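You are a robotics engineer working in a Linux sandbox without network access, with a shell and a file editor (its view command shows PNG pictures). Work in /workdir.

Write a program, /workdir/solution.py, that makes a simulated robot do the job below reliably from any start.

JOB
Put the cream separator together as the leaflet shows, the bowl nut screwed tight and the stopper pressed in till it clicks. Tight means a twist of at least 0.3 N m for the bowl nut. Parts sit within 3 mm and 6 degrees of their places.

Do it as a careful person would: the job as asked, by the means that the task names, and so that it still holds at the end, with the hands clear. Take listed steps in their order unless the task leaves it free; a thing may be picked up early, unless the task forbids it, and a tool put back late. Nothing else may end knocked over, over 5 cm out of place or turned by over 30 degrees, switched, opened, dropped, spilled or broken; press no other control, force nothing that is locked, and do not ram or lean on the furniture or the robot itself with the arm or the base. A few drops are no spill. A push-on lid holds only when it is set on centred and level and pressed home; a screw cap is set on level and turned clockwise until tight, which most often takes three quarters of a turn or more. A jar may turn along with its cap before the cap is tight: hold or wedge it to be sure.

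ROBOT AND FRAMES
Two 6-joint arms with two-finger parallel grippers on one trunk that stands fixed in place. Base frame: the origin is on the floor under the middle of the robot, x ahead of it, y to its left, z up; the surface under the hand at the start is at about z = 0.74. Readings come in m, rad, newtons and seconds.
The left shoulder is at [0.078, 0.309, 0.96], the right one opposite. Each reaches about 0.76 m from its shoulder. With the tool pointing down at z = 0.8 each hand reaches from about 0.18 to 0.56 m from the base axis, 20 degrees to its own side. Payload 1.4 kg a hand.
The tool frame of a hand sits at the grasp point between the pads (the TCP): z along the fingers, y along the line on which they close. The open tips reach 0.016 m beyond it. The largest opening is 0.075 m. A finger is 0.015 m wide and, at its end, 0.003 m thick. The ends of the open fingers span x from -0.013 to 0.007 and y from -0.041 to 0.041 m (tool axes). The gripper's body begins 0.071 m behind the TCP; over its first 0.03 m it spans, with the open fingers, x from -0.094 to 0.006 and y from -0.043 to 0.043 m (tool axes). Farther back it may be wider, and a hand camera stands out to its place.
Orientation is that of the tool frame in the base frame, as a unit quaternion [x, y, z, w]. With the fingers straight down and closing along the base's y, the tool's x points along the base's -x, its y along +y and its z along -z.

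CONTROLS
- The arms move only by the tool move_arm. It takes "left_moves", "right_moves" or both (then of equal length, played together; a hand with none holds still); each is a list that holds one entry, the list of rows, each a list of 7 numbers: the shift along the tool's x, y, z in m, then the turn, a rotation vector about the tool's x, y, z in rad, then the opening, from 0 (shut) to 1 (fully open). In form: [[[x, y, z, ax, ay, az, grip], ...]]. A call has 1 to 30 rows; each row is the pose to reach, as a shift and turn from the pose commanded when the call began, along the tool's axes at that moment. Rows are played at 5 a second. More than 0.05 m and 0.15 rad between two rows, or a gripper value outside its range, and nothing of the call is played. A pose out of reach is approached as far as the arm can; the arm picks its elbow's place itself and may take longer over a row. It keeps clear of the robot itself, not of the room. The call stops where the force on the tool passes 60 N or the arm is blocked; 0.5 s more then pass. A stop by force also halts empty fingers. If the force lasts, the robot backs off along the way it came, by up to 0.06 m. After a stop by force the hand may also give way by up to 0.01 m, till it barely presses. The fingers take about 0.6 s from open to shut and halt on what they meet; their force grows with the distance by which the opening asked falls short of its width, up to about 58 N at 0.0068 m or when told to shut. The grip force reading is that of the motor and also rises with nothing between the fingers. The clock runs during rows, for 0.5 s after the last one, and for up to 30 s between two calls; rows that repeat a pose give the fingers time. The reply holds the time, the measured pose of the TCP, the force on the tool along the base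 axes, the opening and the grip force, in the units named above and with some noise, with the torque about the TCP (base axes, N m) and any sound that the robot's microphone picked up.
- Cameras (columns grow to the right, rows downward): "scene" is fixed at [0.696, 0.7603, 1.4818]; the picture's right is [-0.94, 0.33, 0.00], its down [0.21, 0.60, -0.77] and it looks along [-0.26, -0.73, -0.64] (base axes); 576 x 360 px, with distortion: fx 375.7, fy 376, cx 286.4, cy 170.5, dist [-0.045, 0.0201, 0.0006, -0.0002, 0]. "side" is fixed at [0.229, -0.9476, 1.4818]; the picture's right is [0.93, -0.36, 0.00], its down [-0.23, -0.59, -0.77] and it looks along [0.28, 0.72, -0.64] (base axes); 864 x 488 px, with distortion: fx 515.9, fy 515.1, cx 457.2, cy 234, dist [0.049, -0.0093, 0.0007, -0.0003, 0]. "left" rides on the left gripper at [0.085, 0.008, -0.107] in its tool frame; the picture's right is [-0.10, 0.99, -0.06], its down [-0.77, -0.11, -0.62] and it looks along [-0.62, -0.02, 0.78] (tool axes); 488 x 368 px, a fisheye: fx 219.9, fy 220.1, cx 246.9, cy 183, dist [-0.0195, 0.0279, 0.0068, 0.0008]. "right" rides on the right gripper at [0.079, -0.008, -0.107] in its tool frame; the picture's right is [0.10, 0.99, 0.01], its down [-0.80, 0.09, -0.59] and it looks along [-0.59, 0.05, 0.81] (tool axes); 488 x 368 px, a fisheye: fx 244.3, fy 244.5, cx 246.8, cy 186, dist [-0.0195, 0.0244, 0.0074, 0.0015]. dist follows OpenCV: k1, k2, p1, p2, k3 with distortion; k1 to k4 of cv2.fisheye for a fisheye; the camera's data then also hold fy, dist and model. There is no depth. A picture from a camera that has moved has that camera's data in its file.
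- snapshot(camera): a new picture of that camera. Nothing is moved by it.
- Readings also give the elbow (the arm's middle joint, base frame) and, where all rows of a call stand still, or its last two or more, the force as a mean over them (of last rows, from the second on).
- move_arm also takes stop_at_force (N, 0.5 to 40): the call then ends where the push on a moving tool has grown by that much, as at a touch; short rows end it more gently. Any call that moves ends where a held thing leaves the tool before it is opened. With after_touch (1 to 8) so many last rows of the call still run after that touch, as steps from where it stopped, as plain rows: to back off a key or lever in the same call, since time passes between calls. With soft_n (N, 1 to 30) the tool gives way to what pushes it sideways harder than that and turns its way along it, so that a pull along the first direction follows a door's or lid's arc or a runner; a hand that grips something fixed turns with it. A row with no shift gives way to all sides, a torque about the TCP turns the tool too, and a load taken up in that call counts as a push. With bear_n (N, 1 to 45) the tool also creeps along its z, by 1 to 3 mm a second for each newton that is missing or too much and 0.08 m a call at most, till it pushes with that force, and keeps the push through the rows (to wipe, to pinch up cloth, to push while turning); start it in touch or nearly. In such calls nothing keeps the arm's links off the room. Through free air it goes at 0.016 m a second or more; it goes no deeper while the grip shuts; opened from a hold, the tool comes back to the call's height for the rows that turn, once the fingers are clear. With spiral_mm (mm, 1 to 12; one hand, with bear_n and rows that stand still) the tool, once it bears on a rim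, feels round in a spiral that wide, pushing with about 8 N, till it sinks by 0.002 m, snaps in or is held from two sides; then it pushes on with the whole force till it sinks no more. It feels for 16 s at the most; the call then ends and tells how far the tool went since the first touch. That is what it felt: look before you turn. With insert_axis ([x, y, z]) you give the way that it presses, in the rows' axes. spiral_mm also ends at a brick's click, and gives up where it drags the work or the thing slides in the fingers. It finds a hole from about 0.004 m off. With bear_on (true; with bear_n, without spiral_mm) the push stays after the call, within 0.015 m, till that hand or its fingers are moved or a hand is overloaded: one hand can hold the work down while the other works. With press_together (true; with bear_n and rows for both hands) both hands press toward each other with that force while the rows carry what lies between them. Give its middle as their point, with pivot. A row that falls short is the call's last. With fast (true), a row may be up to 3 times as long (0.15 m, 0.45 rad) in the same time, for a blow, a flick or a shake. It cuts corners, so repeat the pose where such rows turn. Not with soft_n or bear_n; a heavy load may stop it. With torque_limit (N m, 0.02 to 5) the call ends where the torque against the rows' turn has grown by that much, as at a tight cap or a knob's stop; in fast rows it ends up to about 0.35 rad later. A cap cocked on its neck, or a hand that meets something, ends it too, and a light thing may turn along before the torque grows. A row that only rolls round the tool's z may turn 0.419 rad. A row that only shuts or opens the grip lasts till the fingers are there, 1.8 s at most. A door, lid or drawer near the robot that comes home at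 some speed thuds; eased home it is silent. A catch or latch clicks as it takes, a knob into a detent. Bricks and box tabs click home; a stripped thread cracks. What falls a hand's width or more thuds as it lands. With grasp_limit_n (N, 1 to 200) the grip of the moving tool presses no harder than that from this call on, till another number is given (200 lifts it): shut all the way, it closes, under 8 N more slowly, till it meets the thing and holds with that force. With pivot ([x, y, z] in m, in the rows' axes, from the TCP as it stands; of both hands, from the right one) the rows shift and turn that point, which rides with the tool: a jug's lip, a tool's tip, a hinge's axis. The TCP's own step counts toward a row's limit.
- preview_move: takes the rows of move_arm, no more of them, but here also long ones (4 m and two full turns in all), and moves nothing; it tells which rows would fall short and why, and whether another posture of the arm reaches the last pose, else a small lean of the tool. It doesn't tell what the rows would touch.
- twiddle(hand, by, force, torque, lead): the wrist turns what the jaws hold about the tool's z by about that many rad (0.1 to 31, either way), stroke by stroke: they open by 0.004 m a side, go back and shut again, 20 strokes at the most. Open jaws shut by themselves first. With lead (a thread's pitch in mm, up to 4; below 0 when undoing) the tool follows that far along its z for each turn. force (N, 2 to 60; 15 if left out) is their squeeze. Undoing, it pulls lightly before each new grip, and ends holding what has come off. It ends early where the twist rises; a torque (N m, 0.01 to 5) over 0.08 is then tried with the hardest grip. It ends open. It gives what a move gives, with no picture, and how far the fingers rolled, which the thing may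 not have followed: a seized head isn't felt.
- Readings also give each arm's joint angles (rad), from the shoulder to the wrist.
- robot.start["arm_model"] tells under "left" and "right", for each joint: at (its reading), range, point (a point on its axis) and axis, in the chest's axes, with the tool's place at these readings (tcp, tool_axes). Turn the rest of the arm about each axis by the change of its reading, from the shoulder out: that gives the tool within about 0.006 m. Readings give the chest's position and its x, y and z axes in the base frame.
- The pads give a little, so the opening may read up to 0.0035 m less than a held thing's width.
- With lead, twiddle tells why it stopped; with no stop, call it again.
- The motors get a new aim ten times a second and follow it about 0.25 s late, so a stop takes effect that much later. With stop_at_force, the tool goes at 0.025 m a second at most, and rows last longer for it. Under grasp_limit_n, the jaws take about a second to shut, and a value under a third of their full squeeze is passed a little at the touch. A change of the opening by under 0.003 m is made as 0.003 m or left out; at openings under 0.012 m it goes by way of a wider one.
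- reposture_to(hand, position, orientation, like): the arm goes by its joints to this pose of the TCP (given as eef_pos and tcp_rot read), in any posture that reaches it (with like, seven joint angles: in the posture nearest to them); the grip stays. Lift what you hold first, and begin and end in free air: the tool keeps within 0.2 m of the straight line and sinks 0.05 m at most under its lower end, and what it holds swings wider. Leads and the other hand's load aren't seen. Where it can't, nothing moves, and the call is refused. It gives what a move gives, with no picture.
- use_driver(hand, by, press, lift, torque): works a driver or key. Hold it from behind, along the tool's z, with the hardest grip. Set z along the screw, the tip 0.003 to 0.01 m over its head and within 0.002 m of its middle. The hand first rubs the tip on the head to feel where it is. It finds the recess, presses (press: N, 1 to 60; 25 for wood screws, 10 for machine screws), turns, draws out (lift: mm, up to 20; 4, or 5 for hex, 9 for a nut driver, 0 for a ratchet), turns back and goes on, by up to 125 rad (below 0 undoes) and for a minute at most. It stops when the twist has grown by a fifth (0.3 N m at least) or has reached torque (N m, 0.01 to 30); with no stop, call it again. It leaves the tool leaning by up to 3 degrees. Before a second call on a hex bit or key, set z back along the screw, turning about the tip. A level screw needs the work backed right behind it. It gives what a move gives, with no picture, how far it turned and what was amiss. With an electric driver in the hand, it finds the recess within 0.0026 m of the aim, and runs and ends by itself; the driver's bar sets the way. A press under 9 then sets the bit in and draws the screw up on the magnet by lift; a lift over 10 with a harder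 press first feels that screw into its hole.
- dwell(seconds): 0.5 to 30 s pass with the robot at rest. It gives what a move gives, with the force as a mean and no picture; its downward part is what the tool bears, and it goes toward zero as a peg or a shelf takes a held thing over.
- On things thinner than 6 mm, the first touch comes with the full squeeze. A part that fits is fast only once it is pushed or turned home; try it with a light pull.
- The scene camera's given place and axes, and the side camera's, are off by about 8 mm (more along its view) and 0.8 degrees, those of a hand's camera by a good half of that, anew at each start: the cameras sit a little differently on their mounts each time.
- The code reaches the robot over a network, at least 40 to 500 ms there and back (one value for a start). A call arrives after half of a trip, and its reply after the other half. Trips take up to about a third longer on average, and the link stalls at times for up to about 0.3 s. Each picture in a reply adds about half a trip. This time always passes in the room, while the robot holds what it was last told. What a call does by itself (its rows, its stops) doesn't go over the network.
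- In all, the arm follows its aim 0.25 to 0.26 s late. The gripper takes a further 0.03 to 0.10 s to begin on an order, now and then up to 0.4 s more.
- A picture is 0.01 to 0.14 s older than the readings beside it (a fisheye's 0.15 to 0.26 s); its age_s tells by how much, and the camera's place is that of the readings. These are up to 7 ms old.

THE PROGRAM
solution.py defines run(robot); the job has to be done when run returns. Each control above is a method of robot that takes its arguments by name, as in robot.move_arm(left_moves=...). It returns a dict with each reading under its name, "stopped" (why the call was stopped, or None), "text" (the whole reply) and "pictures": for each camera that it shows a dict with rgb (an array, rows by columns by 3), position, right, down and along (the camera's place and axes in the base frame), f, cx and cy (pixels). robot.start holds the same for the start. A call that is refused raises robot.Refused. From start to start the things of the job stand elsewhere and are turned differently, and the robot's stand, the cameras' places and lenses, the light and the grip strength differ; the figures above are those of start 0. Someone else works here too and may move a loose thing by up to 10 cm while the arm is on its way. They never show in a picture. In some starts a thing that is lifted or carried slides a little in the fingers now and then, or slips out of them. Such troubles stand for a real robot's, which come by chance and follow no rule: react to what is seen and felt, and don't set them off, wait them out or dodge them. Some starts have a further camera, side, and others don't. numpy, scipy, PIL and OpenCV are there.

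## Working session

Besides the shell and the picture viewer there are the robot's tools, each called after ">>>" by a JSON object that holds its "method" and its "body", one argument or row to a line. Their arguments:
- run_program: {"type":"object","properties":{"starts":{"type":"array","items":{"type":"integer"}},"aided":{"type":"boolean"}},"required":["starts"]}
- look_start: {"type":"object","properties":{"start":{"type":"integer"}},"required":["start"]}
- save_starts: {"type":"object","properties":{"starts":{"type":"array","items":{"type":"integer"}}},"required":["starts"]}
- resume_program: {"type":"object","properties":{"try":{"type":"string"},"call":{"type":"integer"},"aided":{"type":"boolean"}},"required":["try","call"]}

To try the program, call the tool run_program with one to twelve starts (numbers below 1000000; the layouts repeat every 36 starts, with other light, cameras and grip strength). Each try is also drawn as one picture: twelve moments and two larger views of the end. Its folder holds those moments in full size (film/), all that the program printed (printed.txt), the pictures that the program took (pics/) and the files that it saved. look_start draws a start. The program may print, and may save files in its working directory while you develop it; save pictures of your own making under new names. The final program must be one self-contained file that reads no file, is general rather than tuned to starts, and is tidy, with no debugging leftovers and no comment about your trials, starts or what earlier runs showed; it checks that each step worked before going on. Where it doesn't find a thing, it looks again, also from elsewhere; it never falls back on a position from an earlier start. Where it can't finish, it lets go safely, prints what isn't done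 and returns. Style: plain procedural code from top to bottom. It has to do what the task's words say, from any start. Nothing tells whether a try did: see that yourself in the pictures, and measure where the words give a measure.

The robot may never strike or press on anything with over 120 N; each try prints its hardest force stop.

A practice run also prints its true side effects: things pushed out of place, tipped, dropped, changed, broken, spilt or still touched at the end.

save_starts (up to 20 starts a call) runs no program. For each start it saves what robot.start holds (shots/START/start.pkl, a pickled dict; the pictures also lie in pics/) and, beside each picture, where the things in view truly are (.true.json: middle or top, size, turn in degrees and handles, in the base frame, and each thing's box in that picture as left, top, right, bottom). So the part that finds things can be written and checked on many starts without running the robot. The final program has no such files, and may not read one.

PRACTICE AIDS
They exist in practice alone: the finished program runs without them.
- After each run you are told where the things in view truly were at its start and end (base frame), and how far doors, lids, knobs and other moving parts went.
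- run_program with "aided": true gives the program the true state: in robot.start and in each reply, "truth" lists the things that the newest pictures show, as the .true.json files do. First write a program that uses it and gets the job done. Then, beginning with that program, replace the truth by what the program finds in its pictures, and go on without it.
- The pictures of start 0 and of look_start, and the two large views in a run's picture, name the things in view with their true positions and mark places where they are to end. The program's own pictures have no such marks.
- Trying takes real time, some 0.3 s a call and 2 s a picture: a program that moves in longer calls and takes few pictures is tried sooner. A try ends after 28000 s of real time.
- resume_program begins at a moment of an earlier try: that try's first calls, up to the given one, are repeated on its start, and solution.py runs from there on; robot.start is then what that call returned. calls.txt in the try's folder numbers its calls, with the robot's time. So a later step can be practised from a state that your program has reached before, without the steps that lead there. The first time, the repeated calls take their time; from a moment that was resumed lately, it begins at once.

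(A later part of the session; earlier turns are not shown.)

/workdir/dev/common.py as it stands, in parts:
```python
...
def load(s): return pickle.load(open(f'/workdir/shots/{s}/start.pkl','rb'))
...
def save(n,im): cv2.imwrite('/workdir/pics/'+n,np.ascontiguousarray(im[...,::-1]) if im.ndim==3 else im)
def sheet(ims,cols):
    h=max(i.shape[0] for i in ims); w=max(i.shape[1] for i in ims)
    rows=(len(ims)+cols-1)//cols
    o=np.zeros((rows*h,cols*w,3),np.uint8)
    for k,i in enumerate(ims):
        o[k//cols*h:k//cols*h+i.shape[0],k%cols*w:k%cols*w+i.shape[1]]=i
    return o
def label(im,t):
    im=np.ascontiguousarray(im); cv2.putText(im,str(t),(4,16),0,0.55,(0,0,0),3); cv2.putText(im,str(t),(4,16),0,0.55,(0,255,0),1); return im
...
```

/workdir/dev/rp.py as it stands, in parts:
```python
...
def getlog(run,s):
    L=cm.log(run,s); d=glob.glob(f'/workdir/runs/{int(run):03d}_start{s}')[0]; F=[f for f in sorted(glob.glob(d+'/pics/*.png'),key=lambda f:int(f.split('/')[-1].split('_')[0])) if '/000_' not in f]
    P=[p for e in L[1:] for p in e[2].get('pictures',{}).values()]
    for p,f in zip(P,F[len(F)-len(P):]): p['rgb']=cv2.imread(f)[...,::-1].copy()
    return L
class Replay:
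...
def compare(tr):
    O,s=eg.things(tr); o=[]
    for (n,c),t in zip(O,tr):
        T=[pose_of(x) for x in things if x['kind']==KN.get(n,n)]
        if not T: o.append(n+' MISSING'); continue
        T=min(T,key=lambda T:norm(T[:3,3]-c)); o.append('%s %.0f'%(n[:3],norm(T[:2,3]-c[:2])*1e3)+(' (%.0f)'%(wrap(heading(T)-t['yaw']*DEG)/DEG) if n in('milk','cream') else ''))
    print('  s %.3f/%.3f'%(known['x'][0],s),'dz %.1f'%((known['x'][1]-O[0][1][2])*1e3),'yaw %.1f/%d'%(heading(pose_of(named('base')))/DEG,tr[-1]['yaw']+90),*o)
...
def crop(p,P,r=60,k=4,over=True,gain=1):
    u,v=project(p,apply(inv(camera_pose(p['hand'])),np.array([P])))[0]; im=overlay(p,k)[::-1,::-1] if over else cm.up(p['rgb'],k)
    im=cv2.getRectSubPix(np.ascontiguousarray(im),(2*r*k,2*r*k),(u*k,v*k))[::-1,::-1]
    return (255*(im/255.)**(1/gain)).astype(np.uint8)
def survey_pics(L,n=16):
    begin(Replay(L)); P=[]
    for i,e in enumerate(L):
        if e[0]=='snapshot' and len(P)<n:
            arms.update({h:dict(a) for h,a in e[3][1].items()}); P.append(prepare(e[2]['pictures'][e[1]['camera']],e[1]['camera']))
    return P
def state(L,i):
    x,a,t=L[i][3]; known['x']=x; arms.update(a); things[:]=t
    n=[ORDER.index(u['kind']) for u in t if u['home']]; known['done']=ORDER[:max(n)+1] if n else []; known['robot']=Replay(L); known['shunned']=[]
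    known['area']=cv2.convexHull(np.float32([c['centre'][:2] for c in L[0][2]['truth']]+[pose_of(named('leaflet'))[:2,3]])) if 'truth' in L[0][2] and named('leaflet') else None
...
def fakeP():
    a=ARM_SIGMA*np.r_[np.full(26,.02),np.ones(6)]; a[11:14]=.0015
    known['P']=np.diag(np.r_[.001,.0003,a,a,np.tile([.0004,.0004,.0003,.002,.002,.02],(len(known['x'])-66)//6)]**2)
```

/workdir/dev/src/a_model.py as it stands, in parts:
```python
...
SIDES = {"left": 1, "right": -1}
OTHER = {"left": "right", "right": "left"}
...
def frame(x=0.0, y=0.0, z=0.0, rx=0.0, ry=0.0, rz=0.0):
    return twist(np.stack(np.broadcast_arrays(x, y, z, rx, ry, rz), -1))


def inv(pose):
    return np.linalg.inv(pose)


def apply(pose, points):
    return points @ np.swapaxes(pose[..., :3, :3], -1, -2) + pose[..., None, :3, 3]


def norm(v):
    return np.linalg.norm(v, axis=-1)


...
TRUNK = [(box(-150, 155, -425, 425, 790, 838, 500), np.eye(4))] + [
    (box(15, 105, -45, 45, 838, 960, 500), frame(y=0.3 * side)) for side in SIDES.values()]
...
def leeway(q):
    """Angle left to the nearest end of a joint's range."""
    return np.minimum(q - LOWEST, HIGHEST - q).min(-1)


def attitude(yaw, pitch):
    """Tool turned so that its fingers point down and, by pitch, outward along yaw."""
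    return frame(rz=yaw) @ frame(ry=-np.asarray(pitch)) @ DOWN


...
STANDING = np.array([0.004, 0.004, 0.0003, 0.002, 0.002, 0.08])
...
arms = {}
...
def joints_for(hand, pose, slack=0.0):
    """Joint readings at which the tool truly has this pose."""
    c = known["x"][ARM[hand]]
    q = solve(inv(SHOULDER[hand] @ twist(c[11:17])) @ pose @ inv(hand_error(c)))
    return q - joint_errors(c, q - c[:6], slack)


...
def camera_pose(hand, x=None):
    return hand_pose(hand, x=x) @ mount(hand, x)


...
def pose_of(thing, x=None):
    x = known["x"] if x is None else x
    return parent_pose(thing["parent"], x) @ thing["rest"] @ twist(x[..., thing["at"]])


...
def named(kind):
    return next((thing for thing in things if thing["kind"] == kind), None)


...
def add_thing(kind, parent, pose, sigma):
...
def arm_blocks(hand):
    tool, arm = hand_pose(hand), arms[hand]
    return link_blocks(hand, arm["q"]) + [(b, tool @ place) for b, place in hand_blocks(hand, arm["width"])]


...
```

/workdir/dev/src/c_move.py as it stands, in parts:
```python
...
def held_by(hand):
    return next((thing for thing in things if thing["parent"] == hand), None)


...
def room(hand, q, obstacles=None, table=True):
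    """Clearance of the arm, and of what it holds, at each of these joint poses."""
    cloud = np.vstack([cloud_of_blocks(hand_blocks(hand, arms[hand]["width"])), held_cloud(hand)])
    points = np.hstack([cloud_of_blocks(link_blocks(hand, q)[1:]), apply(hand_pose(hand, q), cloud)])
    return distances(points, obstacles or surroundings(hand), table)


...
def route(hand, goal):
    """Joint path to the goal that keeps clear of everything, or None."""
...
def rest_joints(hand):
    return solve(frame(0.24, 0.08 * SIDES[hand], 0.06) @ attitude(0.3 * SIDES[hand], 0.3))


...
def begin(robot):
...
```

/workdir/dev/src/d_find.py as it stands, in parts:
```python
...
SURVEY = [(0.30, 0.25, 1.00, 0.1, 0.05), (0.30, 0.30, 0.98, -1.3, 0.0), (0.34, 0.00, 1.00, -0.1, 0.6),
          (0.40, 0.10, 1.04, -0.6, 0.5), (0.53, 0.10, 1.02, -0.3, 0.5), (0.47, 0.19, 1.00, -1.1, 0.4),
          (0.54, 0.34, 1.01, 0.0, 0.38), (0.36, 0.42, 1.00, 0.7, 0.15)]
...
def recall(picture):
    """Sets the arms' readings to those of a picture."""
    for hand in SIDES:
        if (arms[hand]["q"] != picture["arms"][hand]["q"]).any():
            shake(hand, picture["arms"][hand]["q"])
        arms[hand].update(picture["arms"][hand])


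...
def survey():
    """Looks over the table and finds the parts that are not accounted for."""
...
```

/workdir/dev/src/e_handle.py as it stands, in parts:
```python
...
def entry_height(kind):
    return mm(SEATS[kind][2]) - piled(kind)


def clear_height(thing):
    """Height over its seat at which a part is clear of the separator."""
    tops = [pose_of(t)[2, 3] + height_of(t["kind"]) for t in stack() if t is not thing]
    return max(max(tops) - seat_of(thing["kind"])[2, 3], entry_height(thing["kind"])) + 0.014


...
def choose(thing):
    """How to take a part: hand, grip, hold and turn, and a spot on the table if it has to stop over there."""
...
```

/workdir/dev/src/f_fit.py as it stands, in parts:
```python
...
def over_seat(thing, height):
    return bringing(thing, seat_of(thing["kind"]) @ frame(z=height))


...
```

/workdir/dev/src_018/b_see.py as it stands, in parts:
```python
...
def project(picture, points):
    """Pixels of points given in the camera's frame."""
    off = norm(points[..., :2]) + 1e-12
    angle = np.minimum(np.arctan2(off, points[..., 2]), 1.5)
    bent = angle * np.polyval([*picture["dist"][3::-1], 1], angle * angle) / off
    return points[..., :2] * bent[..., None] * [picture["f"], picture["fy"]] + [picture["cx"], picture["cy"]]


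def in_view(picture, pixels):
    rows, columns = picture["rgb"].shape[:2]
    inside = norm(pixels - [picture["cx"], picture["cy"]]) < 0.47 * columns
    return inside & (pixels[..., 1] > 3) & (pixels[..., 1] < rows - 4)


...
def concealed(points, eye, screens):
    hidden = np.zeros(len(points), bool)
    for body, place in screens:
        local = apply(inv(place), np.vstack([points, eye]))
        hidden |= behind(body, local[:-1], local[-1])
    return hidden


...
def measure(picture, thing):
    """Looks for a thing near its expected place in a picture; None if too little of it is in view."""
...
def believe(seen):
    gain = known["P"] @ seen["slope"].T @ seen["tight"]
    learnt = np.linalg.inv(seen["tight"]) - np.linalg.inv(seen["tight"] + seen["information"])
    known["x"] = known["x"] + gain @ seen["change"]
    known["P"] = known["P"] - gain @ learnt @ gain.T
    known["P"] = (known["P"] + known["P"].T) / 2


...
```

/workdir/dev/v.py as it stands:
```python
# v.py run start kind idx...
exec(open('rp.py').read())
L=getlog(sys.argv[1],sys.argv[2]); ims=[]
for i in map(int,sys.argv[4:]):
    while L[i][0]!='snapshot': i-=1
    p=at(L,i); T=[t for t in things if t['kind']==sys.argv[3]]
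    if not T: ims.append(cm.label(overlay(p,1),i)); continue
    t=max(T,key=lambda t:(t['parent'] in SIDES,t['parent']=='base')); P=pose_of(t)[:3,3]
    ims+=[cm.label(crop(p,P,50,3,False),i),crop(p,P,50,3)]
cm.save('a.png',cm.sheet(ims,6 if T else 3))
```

```bash
cd /workdir; awk '$1>=195 && $1<=280' runs/020_start109/out.txt | cut -c1-200 | head -90
```

```text
195   lowered 12.7 -10.6 44.3 lean 5.1 turn 15.1  F[-0.2, 0.3, 5.0] M[0.04, 0.01, 0.0]  
196   lowered 12.9 -11.0 44.3 lean 5.2 turn 15.1  F[0.1, 0.3, 5.0] M[0.03, 0.06, 0.0]  
196 WIGGLE 0
199   look left [('disc', 0.33), ('disc', 0.44), ('spindle', 0.72)]
199 WIDE 0.3917528210080374
199  hold 0.33374658022599424 [ 36.1   0.1  36.3  -4.8 -17.4   5.6] 0.0522 T(483 -119 829 yaw -88 tilt 0)
200   look right [('disc', 0.29), ('disc', 0.44), ('spindle', 0.57)]
200   relook 0.5 -0.7 -3.0 lean 2.1 turn 15.2 T(483 -119 829 yaw -88 tilt 0) 
201   lowered -1.0 0.8 13.0 lean 0.4 turn 14.9  F[-2.6, 2.2, -0.8] M[-0.03, 0.02, -0.04]  
207   look left [('disc', 0.52), ('disc', 0.48), ('spindle', 0.55)]
208   look right [('disc', 0.27), ('disc', 0.4), ('spindle', 0.46)]
208   released 0.52 0.3 -0.3 -0.2 lean 1.6 turn 14.9 T(483 -118 832 yaw -74 tilt 0) 
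208 HOME disc
208 axis [0. 0.] [ 0.1 -0.1] [0.2 0.1]
208 choose disc 0.256 left 0 40 45 False
211   look left [('disc', 0.15)]
211 pick disc left 0.4053115988359644 [ 0.6 -2.7 -0.5  1.8  7.2  4.4]
214   look left [('disc', 0.17), ('disc', 0.14)]
214  down 0.28030755411196423 [-0.7 -0.5 -0.4 -0.8 -1.6 -5.2]
215  shut 0.0515 0.0536
218   look left [('top dis', 0.15), ('disc', 0.39)]
218  hold 0.38911073215050906 [ -0.5  -0.7   0.8 -19.9  25.5  41.3] 0.0515 T(346 276 791 yaw -93 tilt 0)
221   look left [('disc', 0.44), ('disc', 0.36), ('spindle', 0.6)]
221 WIDE 0.3593807584617082
221  hold 0.3593807584617082 [ -0.9  -0.5   0.2 -12.9  -9.   31.8] 0.0515 T(484 -115 900 yaw -50 tilt 2)
221   above 2.4 2.2 67.1 lean 1.9 turn 45.4 T(484 -115 900 yaw -50 tilt 2) 
226   look right [('disc', 0.35), ('disc', 0.39), ('spindle', 0.68)]
226   other -0.8 0.5 43.5 lean 0.7 turn 44.8 T(482 -117 877 yaw -51 tilt 1) 
230   entry -0.2 0.2 38.3 lean 0.1 turn 44.8  
231   lowered -0.2 0.6 14.7 lean 0.1 turn 44.9  F[-0.1, 0.3, 1.4] M[0.01, 0.03, -0.03]  
236   look left [('disc', 0.37), ('disc', 0.36), ('spindle', 0.56)]
237   look right [('disc', 0.34), ('spindle', 0.6)]
237   released 0.36 0.2 -0.1 0.3 lean 0.7 turn 44.9 T(482 -118 835 yaw -53 tilt 0) 
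237 HOME disc
237 axis [0. 0.] [ 0.1 -0. ] [0.2 0.1]
237 choose disc 0.256 left 0 40 -90 False
240   look left []
240 pick disc left 0.35282161127193873 [-1.5  0.9 -3.5 -1.9  3.3  4.7]
243   look left []
243  down 0.2637132621435322 [-0.2 -0.   2.4 -3.4 -0.5 -3.1]
245  shut 0.0515 0.0536
248   look left [('disc', 0.46)]
248  hold 0.4622480163740285 [ -1.5  -0.1  -0.1  23.7  91.2 -18.8] 0.0515 T(342 200 793 yaw -94 tilt 0)
251   look left [('disc', 0.39), ('disc', 0.34), ('spindle', 0.51)]
251  hold 0.38972841138049596 [ -2.1  -0.6  -2.4  20.8 -31.9  -3.5] 0.0515 T(479 -118 899 yaw 174 tilt 5)
251   above -2.2 -1.7 65.7 lean 7.1 turn -90.5 T(479 -118 899 yaw 174 tilt 5) 
254   look right [('disc', 0.18), ('disc', 0.31), ('spindle', 0.58)]
254   other -0.7 1.0 40.9 lean 0.4 turn -89.8 T(482 -116 875 yaw 174 tilt 3) 
256   look left [('disc', 0.33), ('disc', 0.32), ('spindle', 0.59)]
256 WIDE 0.443918543177044
256  hold 0.32868010308628215 [  28.    -1.5   32.3   63.  -194.   -19.8] 0.0515 T(482 -118 835 yaw -53 tilt 0)
256 TROUBLE a pose is out of reach
262   look left [('disc', 0.09)]
262 WIDE 0.13230408664332272
262  hold 0.08804142085224302 [ -12.6  -18.7   84.8  224.  -973.9  -91.5] 0.0515 T(337 129 757 yaw -93 tilt 0)
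270   look left [('disc', 0.13)]
271   look right [('disc', 0.31), ('spindle', 0.43)]
271   released 0.13 -158.8 312.7 -81.5 lean 0.0 turn -87.0 T(337 129 757 yaw -93 tilt 0) 
271 choose disc 0.206 right 0 35 -128 False
275   look right [('disc', 0.14)]
275 pick disc right 0.13954817337229175 [-0.1 -2.7 -1.   2.6  1.1  3.3]
275 TROUBLE the disc is not where it was
```

```bash
cd /workdir; dmesg 2>/dev/null | grep -i "killed" | tail -3; awk '$1>=150 && $1<=196' runs/020_start109/out.txt | cut -c1-170 | head -60; awk '$1<=40' runs/020_start109/out.txt | cut -c1-170 | head -20
```

```text
153   look right [('disc', 0.29), ('spindle', 0.52)]
153   other -0.7 -0.4 47.6 lean 0.4 turn 7.8 T(482 -120 876 yaw -89 tilt 3) 
157   entry -0.3 0.2 43.4 lean 0.3 turn 7.4  
158   lowered 10.4 -9.6 45.4 lean 4.5 turn 7.6  F[-1.4, 1.9, 5.8] M[-0.07, -0.01, 0.01]  
159   lowered 10.0 -10.3 45.1 lean 4.6 turn 7.7  F[-3.9, 2.0, 5.5] M[-0.06, -0.02, 0.02]  
159 WIGGLE 0
162   look left [('disc', 0.33), ('spindle', 0.63)]
162 WIDE 0.3344497921961891
162  hold 0.3344497921961891 [  1.1   0.   -2.7  -2.7 -28.    2.2] 0.0522 T(485 -119 882 yaw -89 tilt 2)
163   look right [('disc', 0.34), ('spindle', 0.52)]
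163   relook 2.1 0.4 53.2 lean 0.7 turn 7.5 T(485 -119 882 yaw -89 tilt 2) 
164   lowered 11.0 -9.7 45.4 lean 4.5 turn 7.5  F[-1.4, 1.1, 7.4] M[0.02, -0.05, 0.02]  
165   lowered 11.4 -10.1 45.5 lean 4.8 turn 7.4  F[-1.2, 1.8, 8.1] M[0.04, -0.03, -0.03]  
165 WIGGLE 0.002
168   lowered -1.0 0.6 6.8 lean 0.7 turn 7.7  F[0.0, 1.0, -0.1] M[-0.01, -0.01, -0.03]  
173   look left [('disc', 0.46), ('spindle', 0.59)]
174   look right [('disc', 0.27), ('spindle', 0.53)]
174   released 0.46 0.6 -0.8 -0.5 lean 1.7 turn 7.7 T(483 -119 829 yaw -88 tilt 0) 
174 HOME disc
174 axis [0. 0.] [ 0.2 -0.3] [0.2 0.1]
174 choose disc 0.23 left 0 40 15 False
177   look left []
177 pick disc left 0.4148508918583541 [-0.9 -0.5 -1.1 -4.1  0.1  3.1]
180   look left [('top dis', 0.16), ('disc', 0.16), ('disc', 0.18)]
180  down 0.25280141877348633 [-0.4  0.1 -0.7  1.3  3.5  1.6]
181  shut 0.0522 0.0536
184   look left [('disc', 0.45)]
184  hold 0.4542560769993959 [  0.   -0.5   0.3 -33.   23.8  33.4] 0.0522 T(419 199 791 yaw -93 tilt 1)
187   look left [('disc', 0.37), ('disc', 0.45), ('spindle', 0.6)]
187  hold 0.37276497952974524 [ -0.2  -0.5  -0.5 -20.6  -6.9  23. ] 0.0522 T(480 -117 902 yaw -81 tilt 3)
187   above -2.7 1.1 72.1 lean 2.2 turn 14.7 T(480 -117 902 yaw -81 tilt 3) 
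190   look right [('disc', 0.37), ('disc', 0.3), ('spindle', 0.57)]
190   other -1.9 2.5 44.0 lean 0.7 turn 15.3 T(482 -117 875 yaw -81 tilt 2) 
194   entry 1.3 -0.2 42.2 lean 0.3 turn 14.8  
195   lowered 12.7 -10.6 44.3 lean 5.1 turn 15.1  F[-0.2, 0.3, 5.0] M[0.04, 0.01, 0.0]  
196   lowered 12.9 -11.0 44.3 lean 5.2 turn 15.1  F[0.1, 0.3, 5.0] M[0.03, 0.06, 0.0]  
196 WIGGLE 0
```

```bash
cd /workdir/dev; python v.py 20 109 disc 248 251 254 256 153 221
```

```text
(no output)
```

View /workdir/pics/a.png

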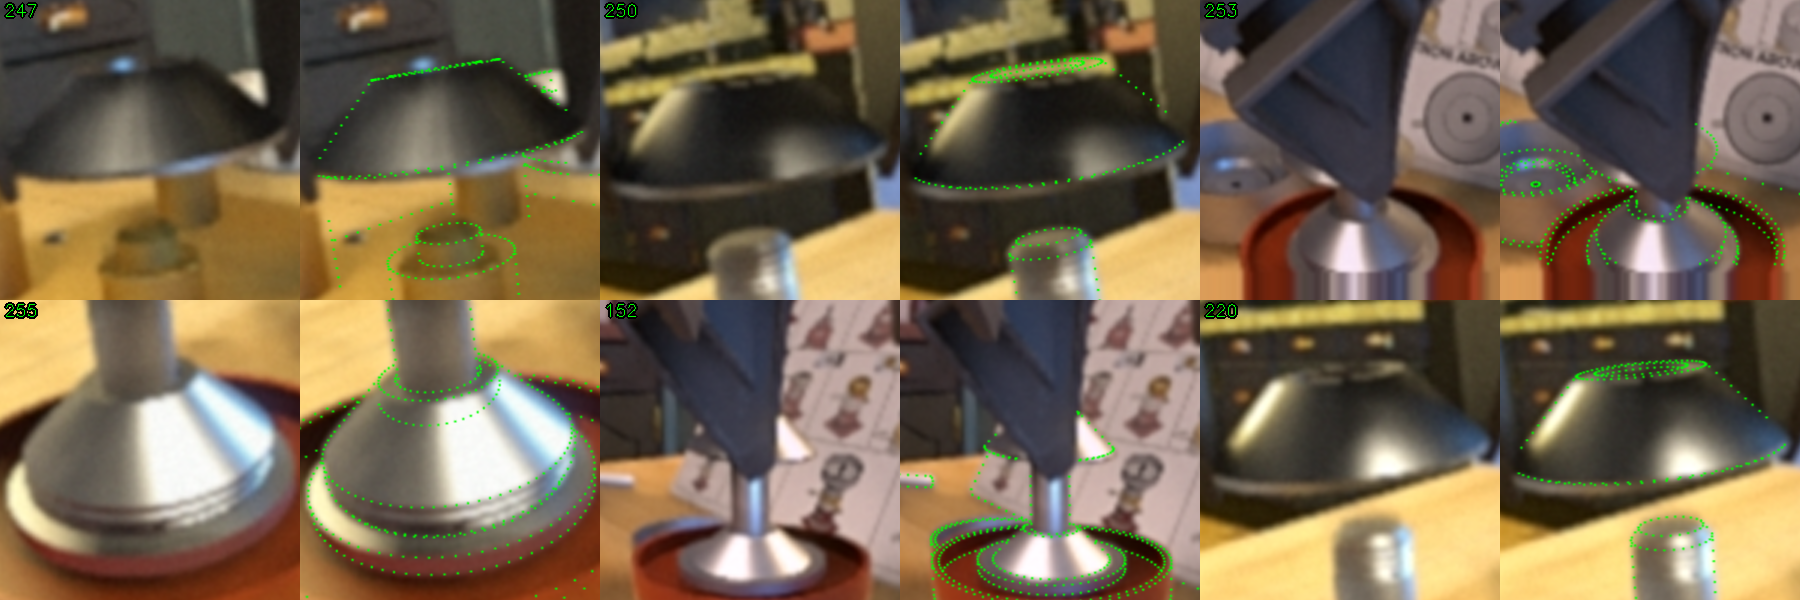

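```bash
cd /workdir; awk '$1<=52' runs/020_start119/out.txt | cut -c1-170 | head -22; echo; awk '$1>=56 && $1<=80' runs/020_start114/out.txt | cut -c1-170 | head -20; for a in "108 726 735" "114 648 660" "118 606 626"; do set -- $a; echo; awk -v a=$2 -v b=$3 '$1>=a && $1<=b' runs/020_start$1/out.txt | grep -v look | cut -c1-150 | head; done; cat dev/p3.py
```

```text
57   look right []
57 pick spindle right 0.5050184949493526 [ 2.6  3.5 -0.1 -5.4  1.4 -3.2]
60   look right [('stopper', 0.19)]
60  down 0.5199036699214981 [-1.2 -3.8 -0.3  7.5 -2.8  1.5]
62  shut 0.0165 0.0171
65   look right [('spindle', 0.11)]
65 WIDE 0.4567308124986656
65  hold 0.1078681265441619 [ 20.2  -0.   21.2   2.3 -22.4  -1.3] 0.0158 T(368 -20 745 yaw -68 tilt 0)
65 SLID
72   look right []
73   look left []
73   released 0.51 -153.4 15.5 -94.8 lean 0.0 turn 2.9 T(375 -15 745 yaw -68 tilt 0) 
73 choose spindle 0.233 right 0 40 30 False
76   look right []
76 pick spindle right 0.49424160080867485 [-2.   0.6 -0.5 -3.6 -6.7 -0.6]
79   look right []
79  down 0.5255652126704945 [ 0.1 -1.  -0.4  0.5  2.5 -0.3]
80  shut 0.0165 0.0171

728 WIDE 0.34377104679492093
728  hold 0.34377104679492093 [  0.5  -0.3   2.2   4.  -43.6  -8.2] 0.0236 T(496 110 797 yaw -93 tilt 1)
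729 TROUBLE no clear way for the left arm
735 WIDE 0.32406885358153603
735  hold 0.32406885358153603 [ 2.  -0.3  0.3 -0.2 41.2 -2.3] 0.0236 T(558 -44 1045 yaw -81 tilt 3)
735   above -9.3 3.2 89.6 lean 4.8 turn 14.8 T(558 -44 1045 yaw -81 tilt 3) 

648  shut 0.0217 0.0227
651  hold 0.4057916163217631 [ -0.3  -0.   -0.1   5.3 -35.8  -4.3] 0.0217 T(456 125 801 yaw -93 tilt 0)
652 TROUBLE no clear way for the left arm
654 TROUBLE no clear way for the left arm
656 TROUBLE no clear way for the left arm

609   released 0.62 0.6 -0.7 -1.1 lean 0.2 turn 45.3 T(468 -122 952 yaw -60 tilt 0) 
609 HOME hopper
609 axis [0. 0.] [ 0.8 -0.3] [ 0.6 -0.3] [ 0.4 -0.3] [ 1.  -0.5] [ 0.3 -0.1] [ 0.8 -0.1] [-0.2 -0.2] [ 0.4 -0.3] [-0.1  0.1]
609 choose stopper 0.204 right 0 45 45 False
610 TROUBLE no clear way for the right arm
610 choose stopper 0.197 left 0 55 30 False
613 pick stopper left 0.46646443368816365 [ 3.6  1.2 -3.3  0.2  1.4 -6.8]
617  down 0.36454079790575705 [ 0.6  0.1 -1.4 -0.1  2.1 -1.7]
618  shut 0.0248 0.0253
621  hold 0.3748915539852816 [ -2.1  -0.    1.2  10.2 -31.3   0.3] 0.0248 T(394 28 796 yaw -91 tilt 1)
exec(open('rp.py').read())
np.set_printoptions(precision=1)
for a in sys.argv[1:]:
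    run,st=a.split(':'); L=getlog(run,st); pictures=survey_pics(L); look_round=lambda:pictures; O=[]
    def say(k,l): O.append('%s %s'%(k[:7],'/'.join('%.0f'%(100*(x[0] if k!='base' else x)) for x in l[:2])))
    t0=time.time(); survey(); u=known['x'][2:66]/np.r_[ARM_SIGMA,ARM_SIGMA]
    print(a,'%.0fs'%(time.time()-t0),'chi %.0f max %.1f'%(u@u,abs(u).max()),*O); compare(L[0][2]['truth'])
    if named('leaflet') and named('rack'): print('   leaflet',pose_of(named('leaflet'))[:2,3]*1e3,round(heading(pose_of(named('leaflet')))/DEG),round(named('leaflet')['size'],2),'rack',pose_of(named('rack'))[:2,3]*1e3,round(heading(pose_of(named('rack')))/DEG))
ims=[]
for p in pictures: recall(p); ims.append(overlay(p,1))
cm.save('a.png',cm.sheet(ims,4))
```

```bash
cd /workdir/dev; head -16 ../runs/020_start119/out.txt | cut -c1-170; cat > a.py <<'E'
exec(open('rp.py').read())
np.set_printoptions(precision=3,suppress=True,linewidth=200)
L=getlog(20,119); state(L,85); fakeP(); compare(L[0][2]['truth'])
print([(t['kind'],pose_of(t)[:3,3]) for t in things if 'disc' in t['kind'] or t['kind'] in('rack','leaflet')])
for s,i in((108,729),(114,652),(114,656),(118,622)):
    L=getlog(20,s); state(L,i); fakeP()
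    hand='left'; t=held_by(hand); entry=entry_height(t['kind'])
    heights = np.linspace(clear_height(t), entry + 0.01, 9)
    Q=joints_for(hand, over_seat(t, heights)); print(s,i,heights,leeway(Q),room(hand,Q),sep='\n')
    print(arms[hand]['q'],room(hand,arms[hand]['q'][None]),[route(hand,q) is not None for q in Q],Q[-1])
E
python a.py
```

```text
56 base [1.22, 0.25, 1.39, 1.5]
56 base [1.97, 1.95, 1.96, 1.96]
56 hopper [(0.51, 0.55, -0.37), (0.11, 0.4, -0.29), (0.09, 0.69, 0.43)]
56 cream spout [(0.52, 0.51, 0.44), (0.19, 0.39, -0.31), (0.11, 0.51, 0.24)]
56 milk spout [(0.44, 0.38, -0.31), (0.28, 0.5, 0.25), (0.12, 0.19, -0.26)]
56 float chamber [(0.39, 0.5, 0.25), (0.12, 0.35, 0.25), (0.12, 0.19, -0.25)]
56 top disc [(0.35, 0.35, 0.26), (0.15, 0.27, 0.25), (0.15, 0.26, 0.33)]
56 disc [(0.24, 0.26, 0.4), (0.2, 0.24, 0.04), (0.16, 0.36, 0.18)]
56 stopper [(0.41, 0.36, 0.18), (0.1, 0.15, 0.36), (0.1, 0.15, 0.33)]
56 hood [(0.48, 0.24, 0.04), (0.24, 0.25, 0.41), (0.14, 0.14, 0.29)]
56 spindle [(0.44, 0.37, -0.12), (0.15, 0.25, 0.4), (0.14, 0.19, 0.47)]
56 float [(0.55, 0.6, 0.03), (0.15, 0.34, 0.01), (0.13, 0.12, -0.22)]
56 nut [(0.45, 0.34, 0.01), (0.1, 0.26, 0.39), (0.07, 0.26, 0.42)]
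56 disc [(0.32, 0.69, 0.3), (0.31, 0.71, 0.19), (0.26, 0.69, 0.3)]
56 choose spindle 0.26 right 0 35 90 False
59   look right []
  s 0.959/0.955 dz -1.1 yaw 5.6/6 spi 173 dis 74 dis 4 dis 4 dis 4 dis 5 dis 5 bra 5 hoo 4 mil 4 (0) cre 6 (-1) cha 5 flo 5 hop 4 nut 4 sto 5
[('top disc', array([0.353, 0.257, 0.76 ])), ('disc', array([0.265, 0.326, 0.761])), ('disc', array([0.272, 0.249, 0.761])), ('disc', array([0.345, 0.334, 0.761])), ('disc', array([0.28 , 0.173, 0.761])), ('disc', array([0.337, 0.41 , 0.761])), ('leaflet', array([0.662, 0.321, 0.736])), ('rack', array([0.308, 0.292, 0.736])), ('disc', array([0.686, 0.303, 0.746]))]
108
729
[0.088 0.08  0.072 0.065 0.057 0.049 0.041 0.033 0.026]
[0.25  0.318 0.379 0.434 0.484 0.531 0.574 0.615 0.653]
[0.05  0.05  0.05  0.048 0.04  0.033 0.025 0.017 0.01 ]
[-0.287  0.352  2.282 -0.602 -0.424 -0.216] [0.009] [False, False, False, False, False, False, False, False, False] [-0.63   0.546  1.153  0.322  0.076  0.027]
114
652
[0.083 0.076 0.069 0.061 0.054 0.047 0.039 0.032 0.025]
[-0.128  0.028  0.127  0.206  0.272  0.331  0.383  0.431  0.475]
[0.05  0.05  0.05  0.048 0.041 0.033 0.026 0.018 0.011]
[-0.42   0.25   2.283 -0.268  0.053  0.001] [0.011] [False, False, False, True, False, False, False, False, False] [-0.626  0.62   0.975  0.695  0.07   0.012]
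114
656
[0.083 0.076 0.069 0.061 0.054 0.047 0.039 0.032 0.025]
[-0.13   0.027  0.126  0.205  0.271  0.33   0.383  0.431  0.475]
[0.05  0.05  0.05  0.048 0.041 0.033 0.026 0.018 0.011]
[-0.417  0.147  2.21  -0.093  0.051 -0.001] [0.046] [False, False, False, False, False, False, False, False, False] [-0.626  0.621  0.975  0.696  0.069  0.012]
118
622
[0.091 0.083 0.075 0.067 0.059 0.051 0.042 0.034 0.026]
[-0.254 -0.254  0.002  0.133  0.229  0.308  0.376  0.437  0.493]
[0.05  0.05  0.05  0.047 0.04  0.032 0.025 0.017 0.009]
[-0.472  0.214  2.237 -0.142 -0.704 -0.494] [0.008] [True, True, True, False, False, False, False, True, False] [-0.803  0.542  0.993  0.605 -0.042  0.065]
```

```bash
cd /workdir/dev; cat > a.py <<'E'
exec(open('rp.py').read())
import resource
np.set_printoptions(precision=3,suppress=True,linewidth=200)
L=getlog(20,119); P=survey_pics(L); print(resource.getrusage(0).ru_maxrss/1e3); state(L,57); fakeP()
t=add_thing('disc','table',frame(.257,.403,.761),STANDING); ims=[]
for k,p in enumerate(P[:8]):
    recall(p); s=measure(p,t)
    if s: print(k,s['match'],s['share'],s['count'],s['change'][:3]*1e3); believe(s); ims+=[cm.label(crop(p,pose_of(t)[:3,3],50,3,False),k),crop(p,pose_of(t)[:3,3],50,3)]
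cm.save('a.png',cm.sheet(ims,6))
E
python a.py; cat > b.py <<'E'
exec(open('rp.py').read())
import resource,tracemalloc
L=getlog(20,119); pictures=survey_pics(L); look_round=lambda:pictures
def say(*a): print(a[0],resource.getrusage(0).ru_maxrss//1000,end='; ')
say('pics'); survey(); say('survey'); 
def say(*a): pass
choose(named('spindle')); print(resource.getrusage(0).ru_maxrss//1000)
E
python b.py
```

```text
336.732
0 0.37669402189454937 1.0 90 [-0.189 -0.055  0.834]
pics 336; base 441; base 441; hopper 441; cream spout 441; milk spout 441; float chamber 441; top disc 477; disc 477; stopper 477; hood 477; spindle 477; float 477; nut 477; disc 477; survey 477; 477
```

View /workdir/pics/a.png

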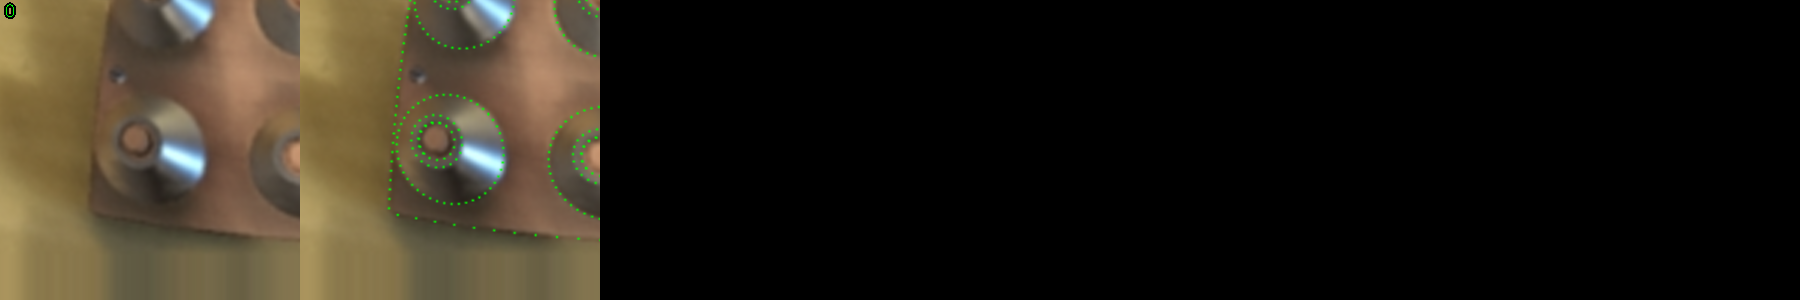

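```bash
cd /workdir/dev; cp -r src src_020; tail -qn1 ../runs/020_start1{08,14,18}/out.txt ../runs/019*/out.txt; cat common.py | head -30; cat > cov.py <<'E'
exec(open('rp.py').read())
np.set_printoptions(precision=2,suppress=True,linewidth=200)
L=getlog(20,119); begin(Replay(L)); import json
pts=[]
for s in range(36):
    seen={}
    for f in glob.glob(f'../shots/{s}/**/*.true.json',recursive=True):
        d=json.load(open(f)); d=d if isinstance(d,list) else d.get('things')
        for t in d: seen[tuple(t['centre'])]=t['name']
    pts+=list(seen)
pts=np.array(pts); print(len(pts),pts.min(0),pts.max(0))
def cover(S,pts):
    n=np.zeros(len(pts))
    for hand,side in SIDES.items():
        arms[OTHER[hand]]['q']=rest_joints(OTHER[hand]); pic=dict(L[0][2]['pictures'][hand],f=245,fy=245)
        for x,y,z,yaw,pitch in S:
            steps = np.arange(3)
            q=joints_for(hand,(frame(x, side * y, z + 0.03 * steps[:, None]) @ attitude(side * yaw, pitch + 0.15 * steps)).reshape(-1,4,4)); q=q[(leeway(q)>0)&(room(hand,q)>.035)]
            if not len(q): print('unreachable',x,y); continue
            arms[hand]['q']=q[0]; c=camera_pose(hand)
            n+=in_view(pic,project(pic,apply(inv(c),pts)))&~concealed(pts,c[:3,3],arm_blocks('left')+arm_blocks('right')+TRUNK)&(norm(pts-c[:3,3])<.48)
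    return n
G=np.array([(x,y,.77) for x in np.arange(.8,.14,-.05) for y in np.arange(.65,-.66,-.05)])
for extra in eval(sys.argv[1]):
    n=cover(SURVEY+extra,pts); print(extra,np.bincount(n.astype(int)),pts[n<2][:8,:2].tolist())
for r in cover(SURVEY+extra,G).reshape(-1,27).astype(int): print(''.join('%x'%v for v in r))
E
python cov.py "[[]]"; python cov.py "[[(0.26,0.40,0.98,1.5,0.0)],[(0.22,0.46,0.98,0.9,0.0)],[(0.28,0.34,0.98,1.3,0.0)]]"
```

```text
802 real 3225.048211812973 cpu 169.317014675
772 real 2865.446274995804 cpu 176.593821482
671 real 2607.7752845287323 cpu 150.31727642
733 real 2041.4864263534546 cpu 116.803405947
676 real 1750.672899723053 cpu 102.088234209
645 real 1769.7001597881317 cpu 107.778691401
719 real 1755.8105337619781 cpu 116.621083045
import json,glob,pickle,numpy as np,cv2
def load(s): return pickle.load(open(f'/workdir/shots/{s}/start.pkl','rb'))
def truth(s):
    best=[]
    for f in glob.glob(f'/workdir/shots/{s}/pics/*.true.json'):
        t=json.load(open(f))['things']
        if len(t)>len(best): best=t
    return best
def proj(p,P):
    P=np.asarray(P,float); sh=P.shape[:-1]
    R=np.array([p['right'],p['down'],p['along']]); c=(P.reshape(-1,3)-np.array(p['position']))@R.T
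    d=p['dist']
    if p['model']=='fisheye':
        r=np.hypot(c[:,0],c[:,1])+1e-12; t=np.arctan2(r,c[:,2]); t2=t*t
        td=t*(1+t2*(d[0]+t2*(d[1]+t2*(d[2]+t2*d[3]))))
        x=c[:,0]/r*td; y=c[:,1]/r*td
    else:
        a=c[:,0]/c[:,2]; b=c[:,1]/c[:,2]; r2=a*a+b*b
        k=1+r2*(d[0]+r2*(d[1]+r2*d[4]))
        x=a*k+2*d[2]*a*b+d[3]*(r2+2*a*a); y=b*k+d[2]*(r2+2*b*b)+2*d[3]*a*b
    return np.stack([x*p['f']+p['cx'],y*p['fy']+p['cy']],-1).reshape(sh+(2,))
def top(p,z,x0=0.1,x1=1.0,y0=-0.7,y1=0.7,res=0.0025):
    X,Y=np.meshgrid(np.arange(x1,x0,-res),np.arange(y1,y0,-res),indexing='ij')
    uv=proj(p,np.stack([X,Y,X*0+z],-1)).astype(np.float32)
    return cv2.remap(p['rgb'],uv[...,0],uv[...,1],cv2.INTER_CUBIC)
def save(n,im): cv2.imwrite('/workdir/pics/'+n,np.ascontiguousarray(im[...,::-1]) if im.ndim==3 else im)
def sheet(ims,cols):
    h=max(i.shape[0] for i in ims); w=max(i.shape[1] for i in ims)
    rows=(len(ims)+cols-1)//cols
    o=np.zeros((rows*h,cols*w,3),np.uint8)
576 [ 0.21 -0.58  0.74] [0.72 0.51 0.82]
[] [  0  17 148 143  98  64  52  26  15  13] [[0.622, -0.436], [0.572, -0.434], [0.667, -0.395], [0.254, 0.399], [0.517, 0.467], [0.212, 0.242], [0.504, -0.513], [0.515, -0.498]]
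000000001000000000000000000
000111123322121123321111000
001111223332323233322111100
011111224445343444321111110
111222336556787554633212110
002223345786989678643322200
011112344897767668533211110
011233235546767756532321110
111223344466788663443322111
112223322354646453333322211
112222222244546432222322211
112221222223344332222122111
111111211110230011112101111
000000111111000111111000000
576 [ 0.21 -0.58  0.74] [0.72 0.51 0.82]
[(0.26, 0.4, 0.98, 1.5, 0.0)] [  0   7  86 154 130  91  54  26  15  13] [[0.622, -0.436], [0.667, -0.395], [0.212, 0.242], [0.6, -0.443], [0.649, -0.423], [0.655, -0.417], [0.711, -0.461]]
[(0.22, 0.46, 0.98, 0.9, 0.0)] [  0  12  52 176 126  93  62  27  15  13] [[0.622, -0.436], [0.572, -0.434], [0.667, -0.395], [0.517, 0.467], [0.212, 0.242], [0.504, -0.513], [0.515, -0.498], [0.6, -0.443]]
[(0.28, 0.34, 0.98, 1.3, 0.0)] [  0  12  53 155 135  96  59  33  17  14   2] [[0.622, -0.436], [0.667, -0.395], [0.212, 0.242], [0.504, -0.513], [0.515, -0.498], [0.6, -0.443], [0.649, -0.423], [0.655, -0.417]]
000000001000000000000000000
000111123322121123321111000
001111223332323233322111100
011111224445343444321111110
111222347656787554743212110
002234456896989679754432200
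0111234559a7767669644321110
012334346656767757643422210
112334455566788664554433211
123334433354646453444433321
123333333244546432333433321
112332333223344332333233111
112222321110230011123212111
011110111111000111111011110
```

```bash
cd /workdir/dev; python cov.py "[[(0.28,0.34,0.98,1.3,0.0),(0.24,0.14,0.98,0.3,-0.1)],[(0.28,0.34,0.98,1.3,0.0),(0.27,0.14,0.98,0.8,0.0)]]" | cut -c1-200; python - <<'E'
import glob
for d in sorted(glob.glob('../runs/0[12][90]_start*/out.txt'))[1:]:
    k=None;o=[]
    for l in open(d):
        w=l.split()
        if len(w)>1 and w[1]=='choose': k=' '.join(w[2:])
        if 'WIGGLE' in l: o.append(w[0]+':'+k+'>'+w[-1])
    print(d[8:20],o)
E
```

```text
576 [ 0.21 -0.58  0.74] [0.72 0.51 0.82]
[(0.28, 0.34, 0.98, 1.3, 0.0), (0.24, 0.14, 0.98, 0.3, -0.1)] [  0  11  23  86 134  97  84  73  41  11  12   4] [[0.622, -0.436], [0.667, -0.395], [0.504, -0.513], [0.515, -0.498], [0.6, -0.443], [0.6
[(0.28, 0.34, 0.98, 1.3, 0.0), (0.27, 0.14, 0.98, 0.8, 0.0)] [  0  11  23 103 132  91  83  70  27  19   7  10] [[0.622, -0.436], [0.667, -0.395], [0.504, -0.513], [0.515, -0.498], [0.6, -0.443], [0.64
000000001000000000000000000
000111123322121123321111000
001111223332323233322111100
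011111224445343444321111110
111222347656787554743212110
002234456897aaa779754432200
011123456aa9989869744321110
012334457758989968753422210
1123345666789aa885665433211
123334444465868664554433321
123334434355768543433433321
112333444334445443444333111
112233432221230122234312111
011110111111000111111011110
019_start101 ['108:disc 0.251 left 0 40 -7 False>0', '221:disc 0.26 left 0 40 -90 False>0']
019_start106 ['111:disc 0.188 left 0 45 7 False>0', '117:disc 0.188 left 0 45 7 False>0.002', '323:hood 0.283 right 0 15 22 False>0']
019_start107 []
019_start4/o []
020_start108 ['106:disc 0.219 left 0 45 7 False>0', '112:disc 0.219 left 0 45 7 False>0.002', '143:disc 0.191 left 0 45 -8 False>0', '149:disc 0.191 left 0 45 -8 False>0.002', '237:disc 0.244 left 0 45 37 False>0', '243:disc 0.244 left 0 45 37 False>0.002']
020_start109 ['159:disc 0.247 left 0 40 7 False>0', '165:disc 0.247 left 0 40 7 False>0.002', '196:disc 0.23 left 0 40 15 False>0']
020_start114 ['216:disc 0.257 left 0 40 -82 False>0']
020_start118 ['535:float chamber 0.134 left 53.4 45 7 False>0']
020_start119 []
```

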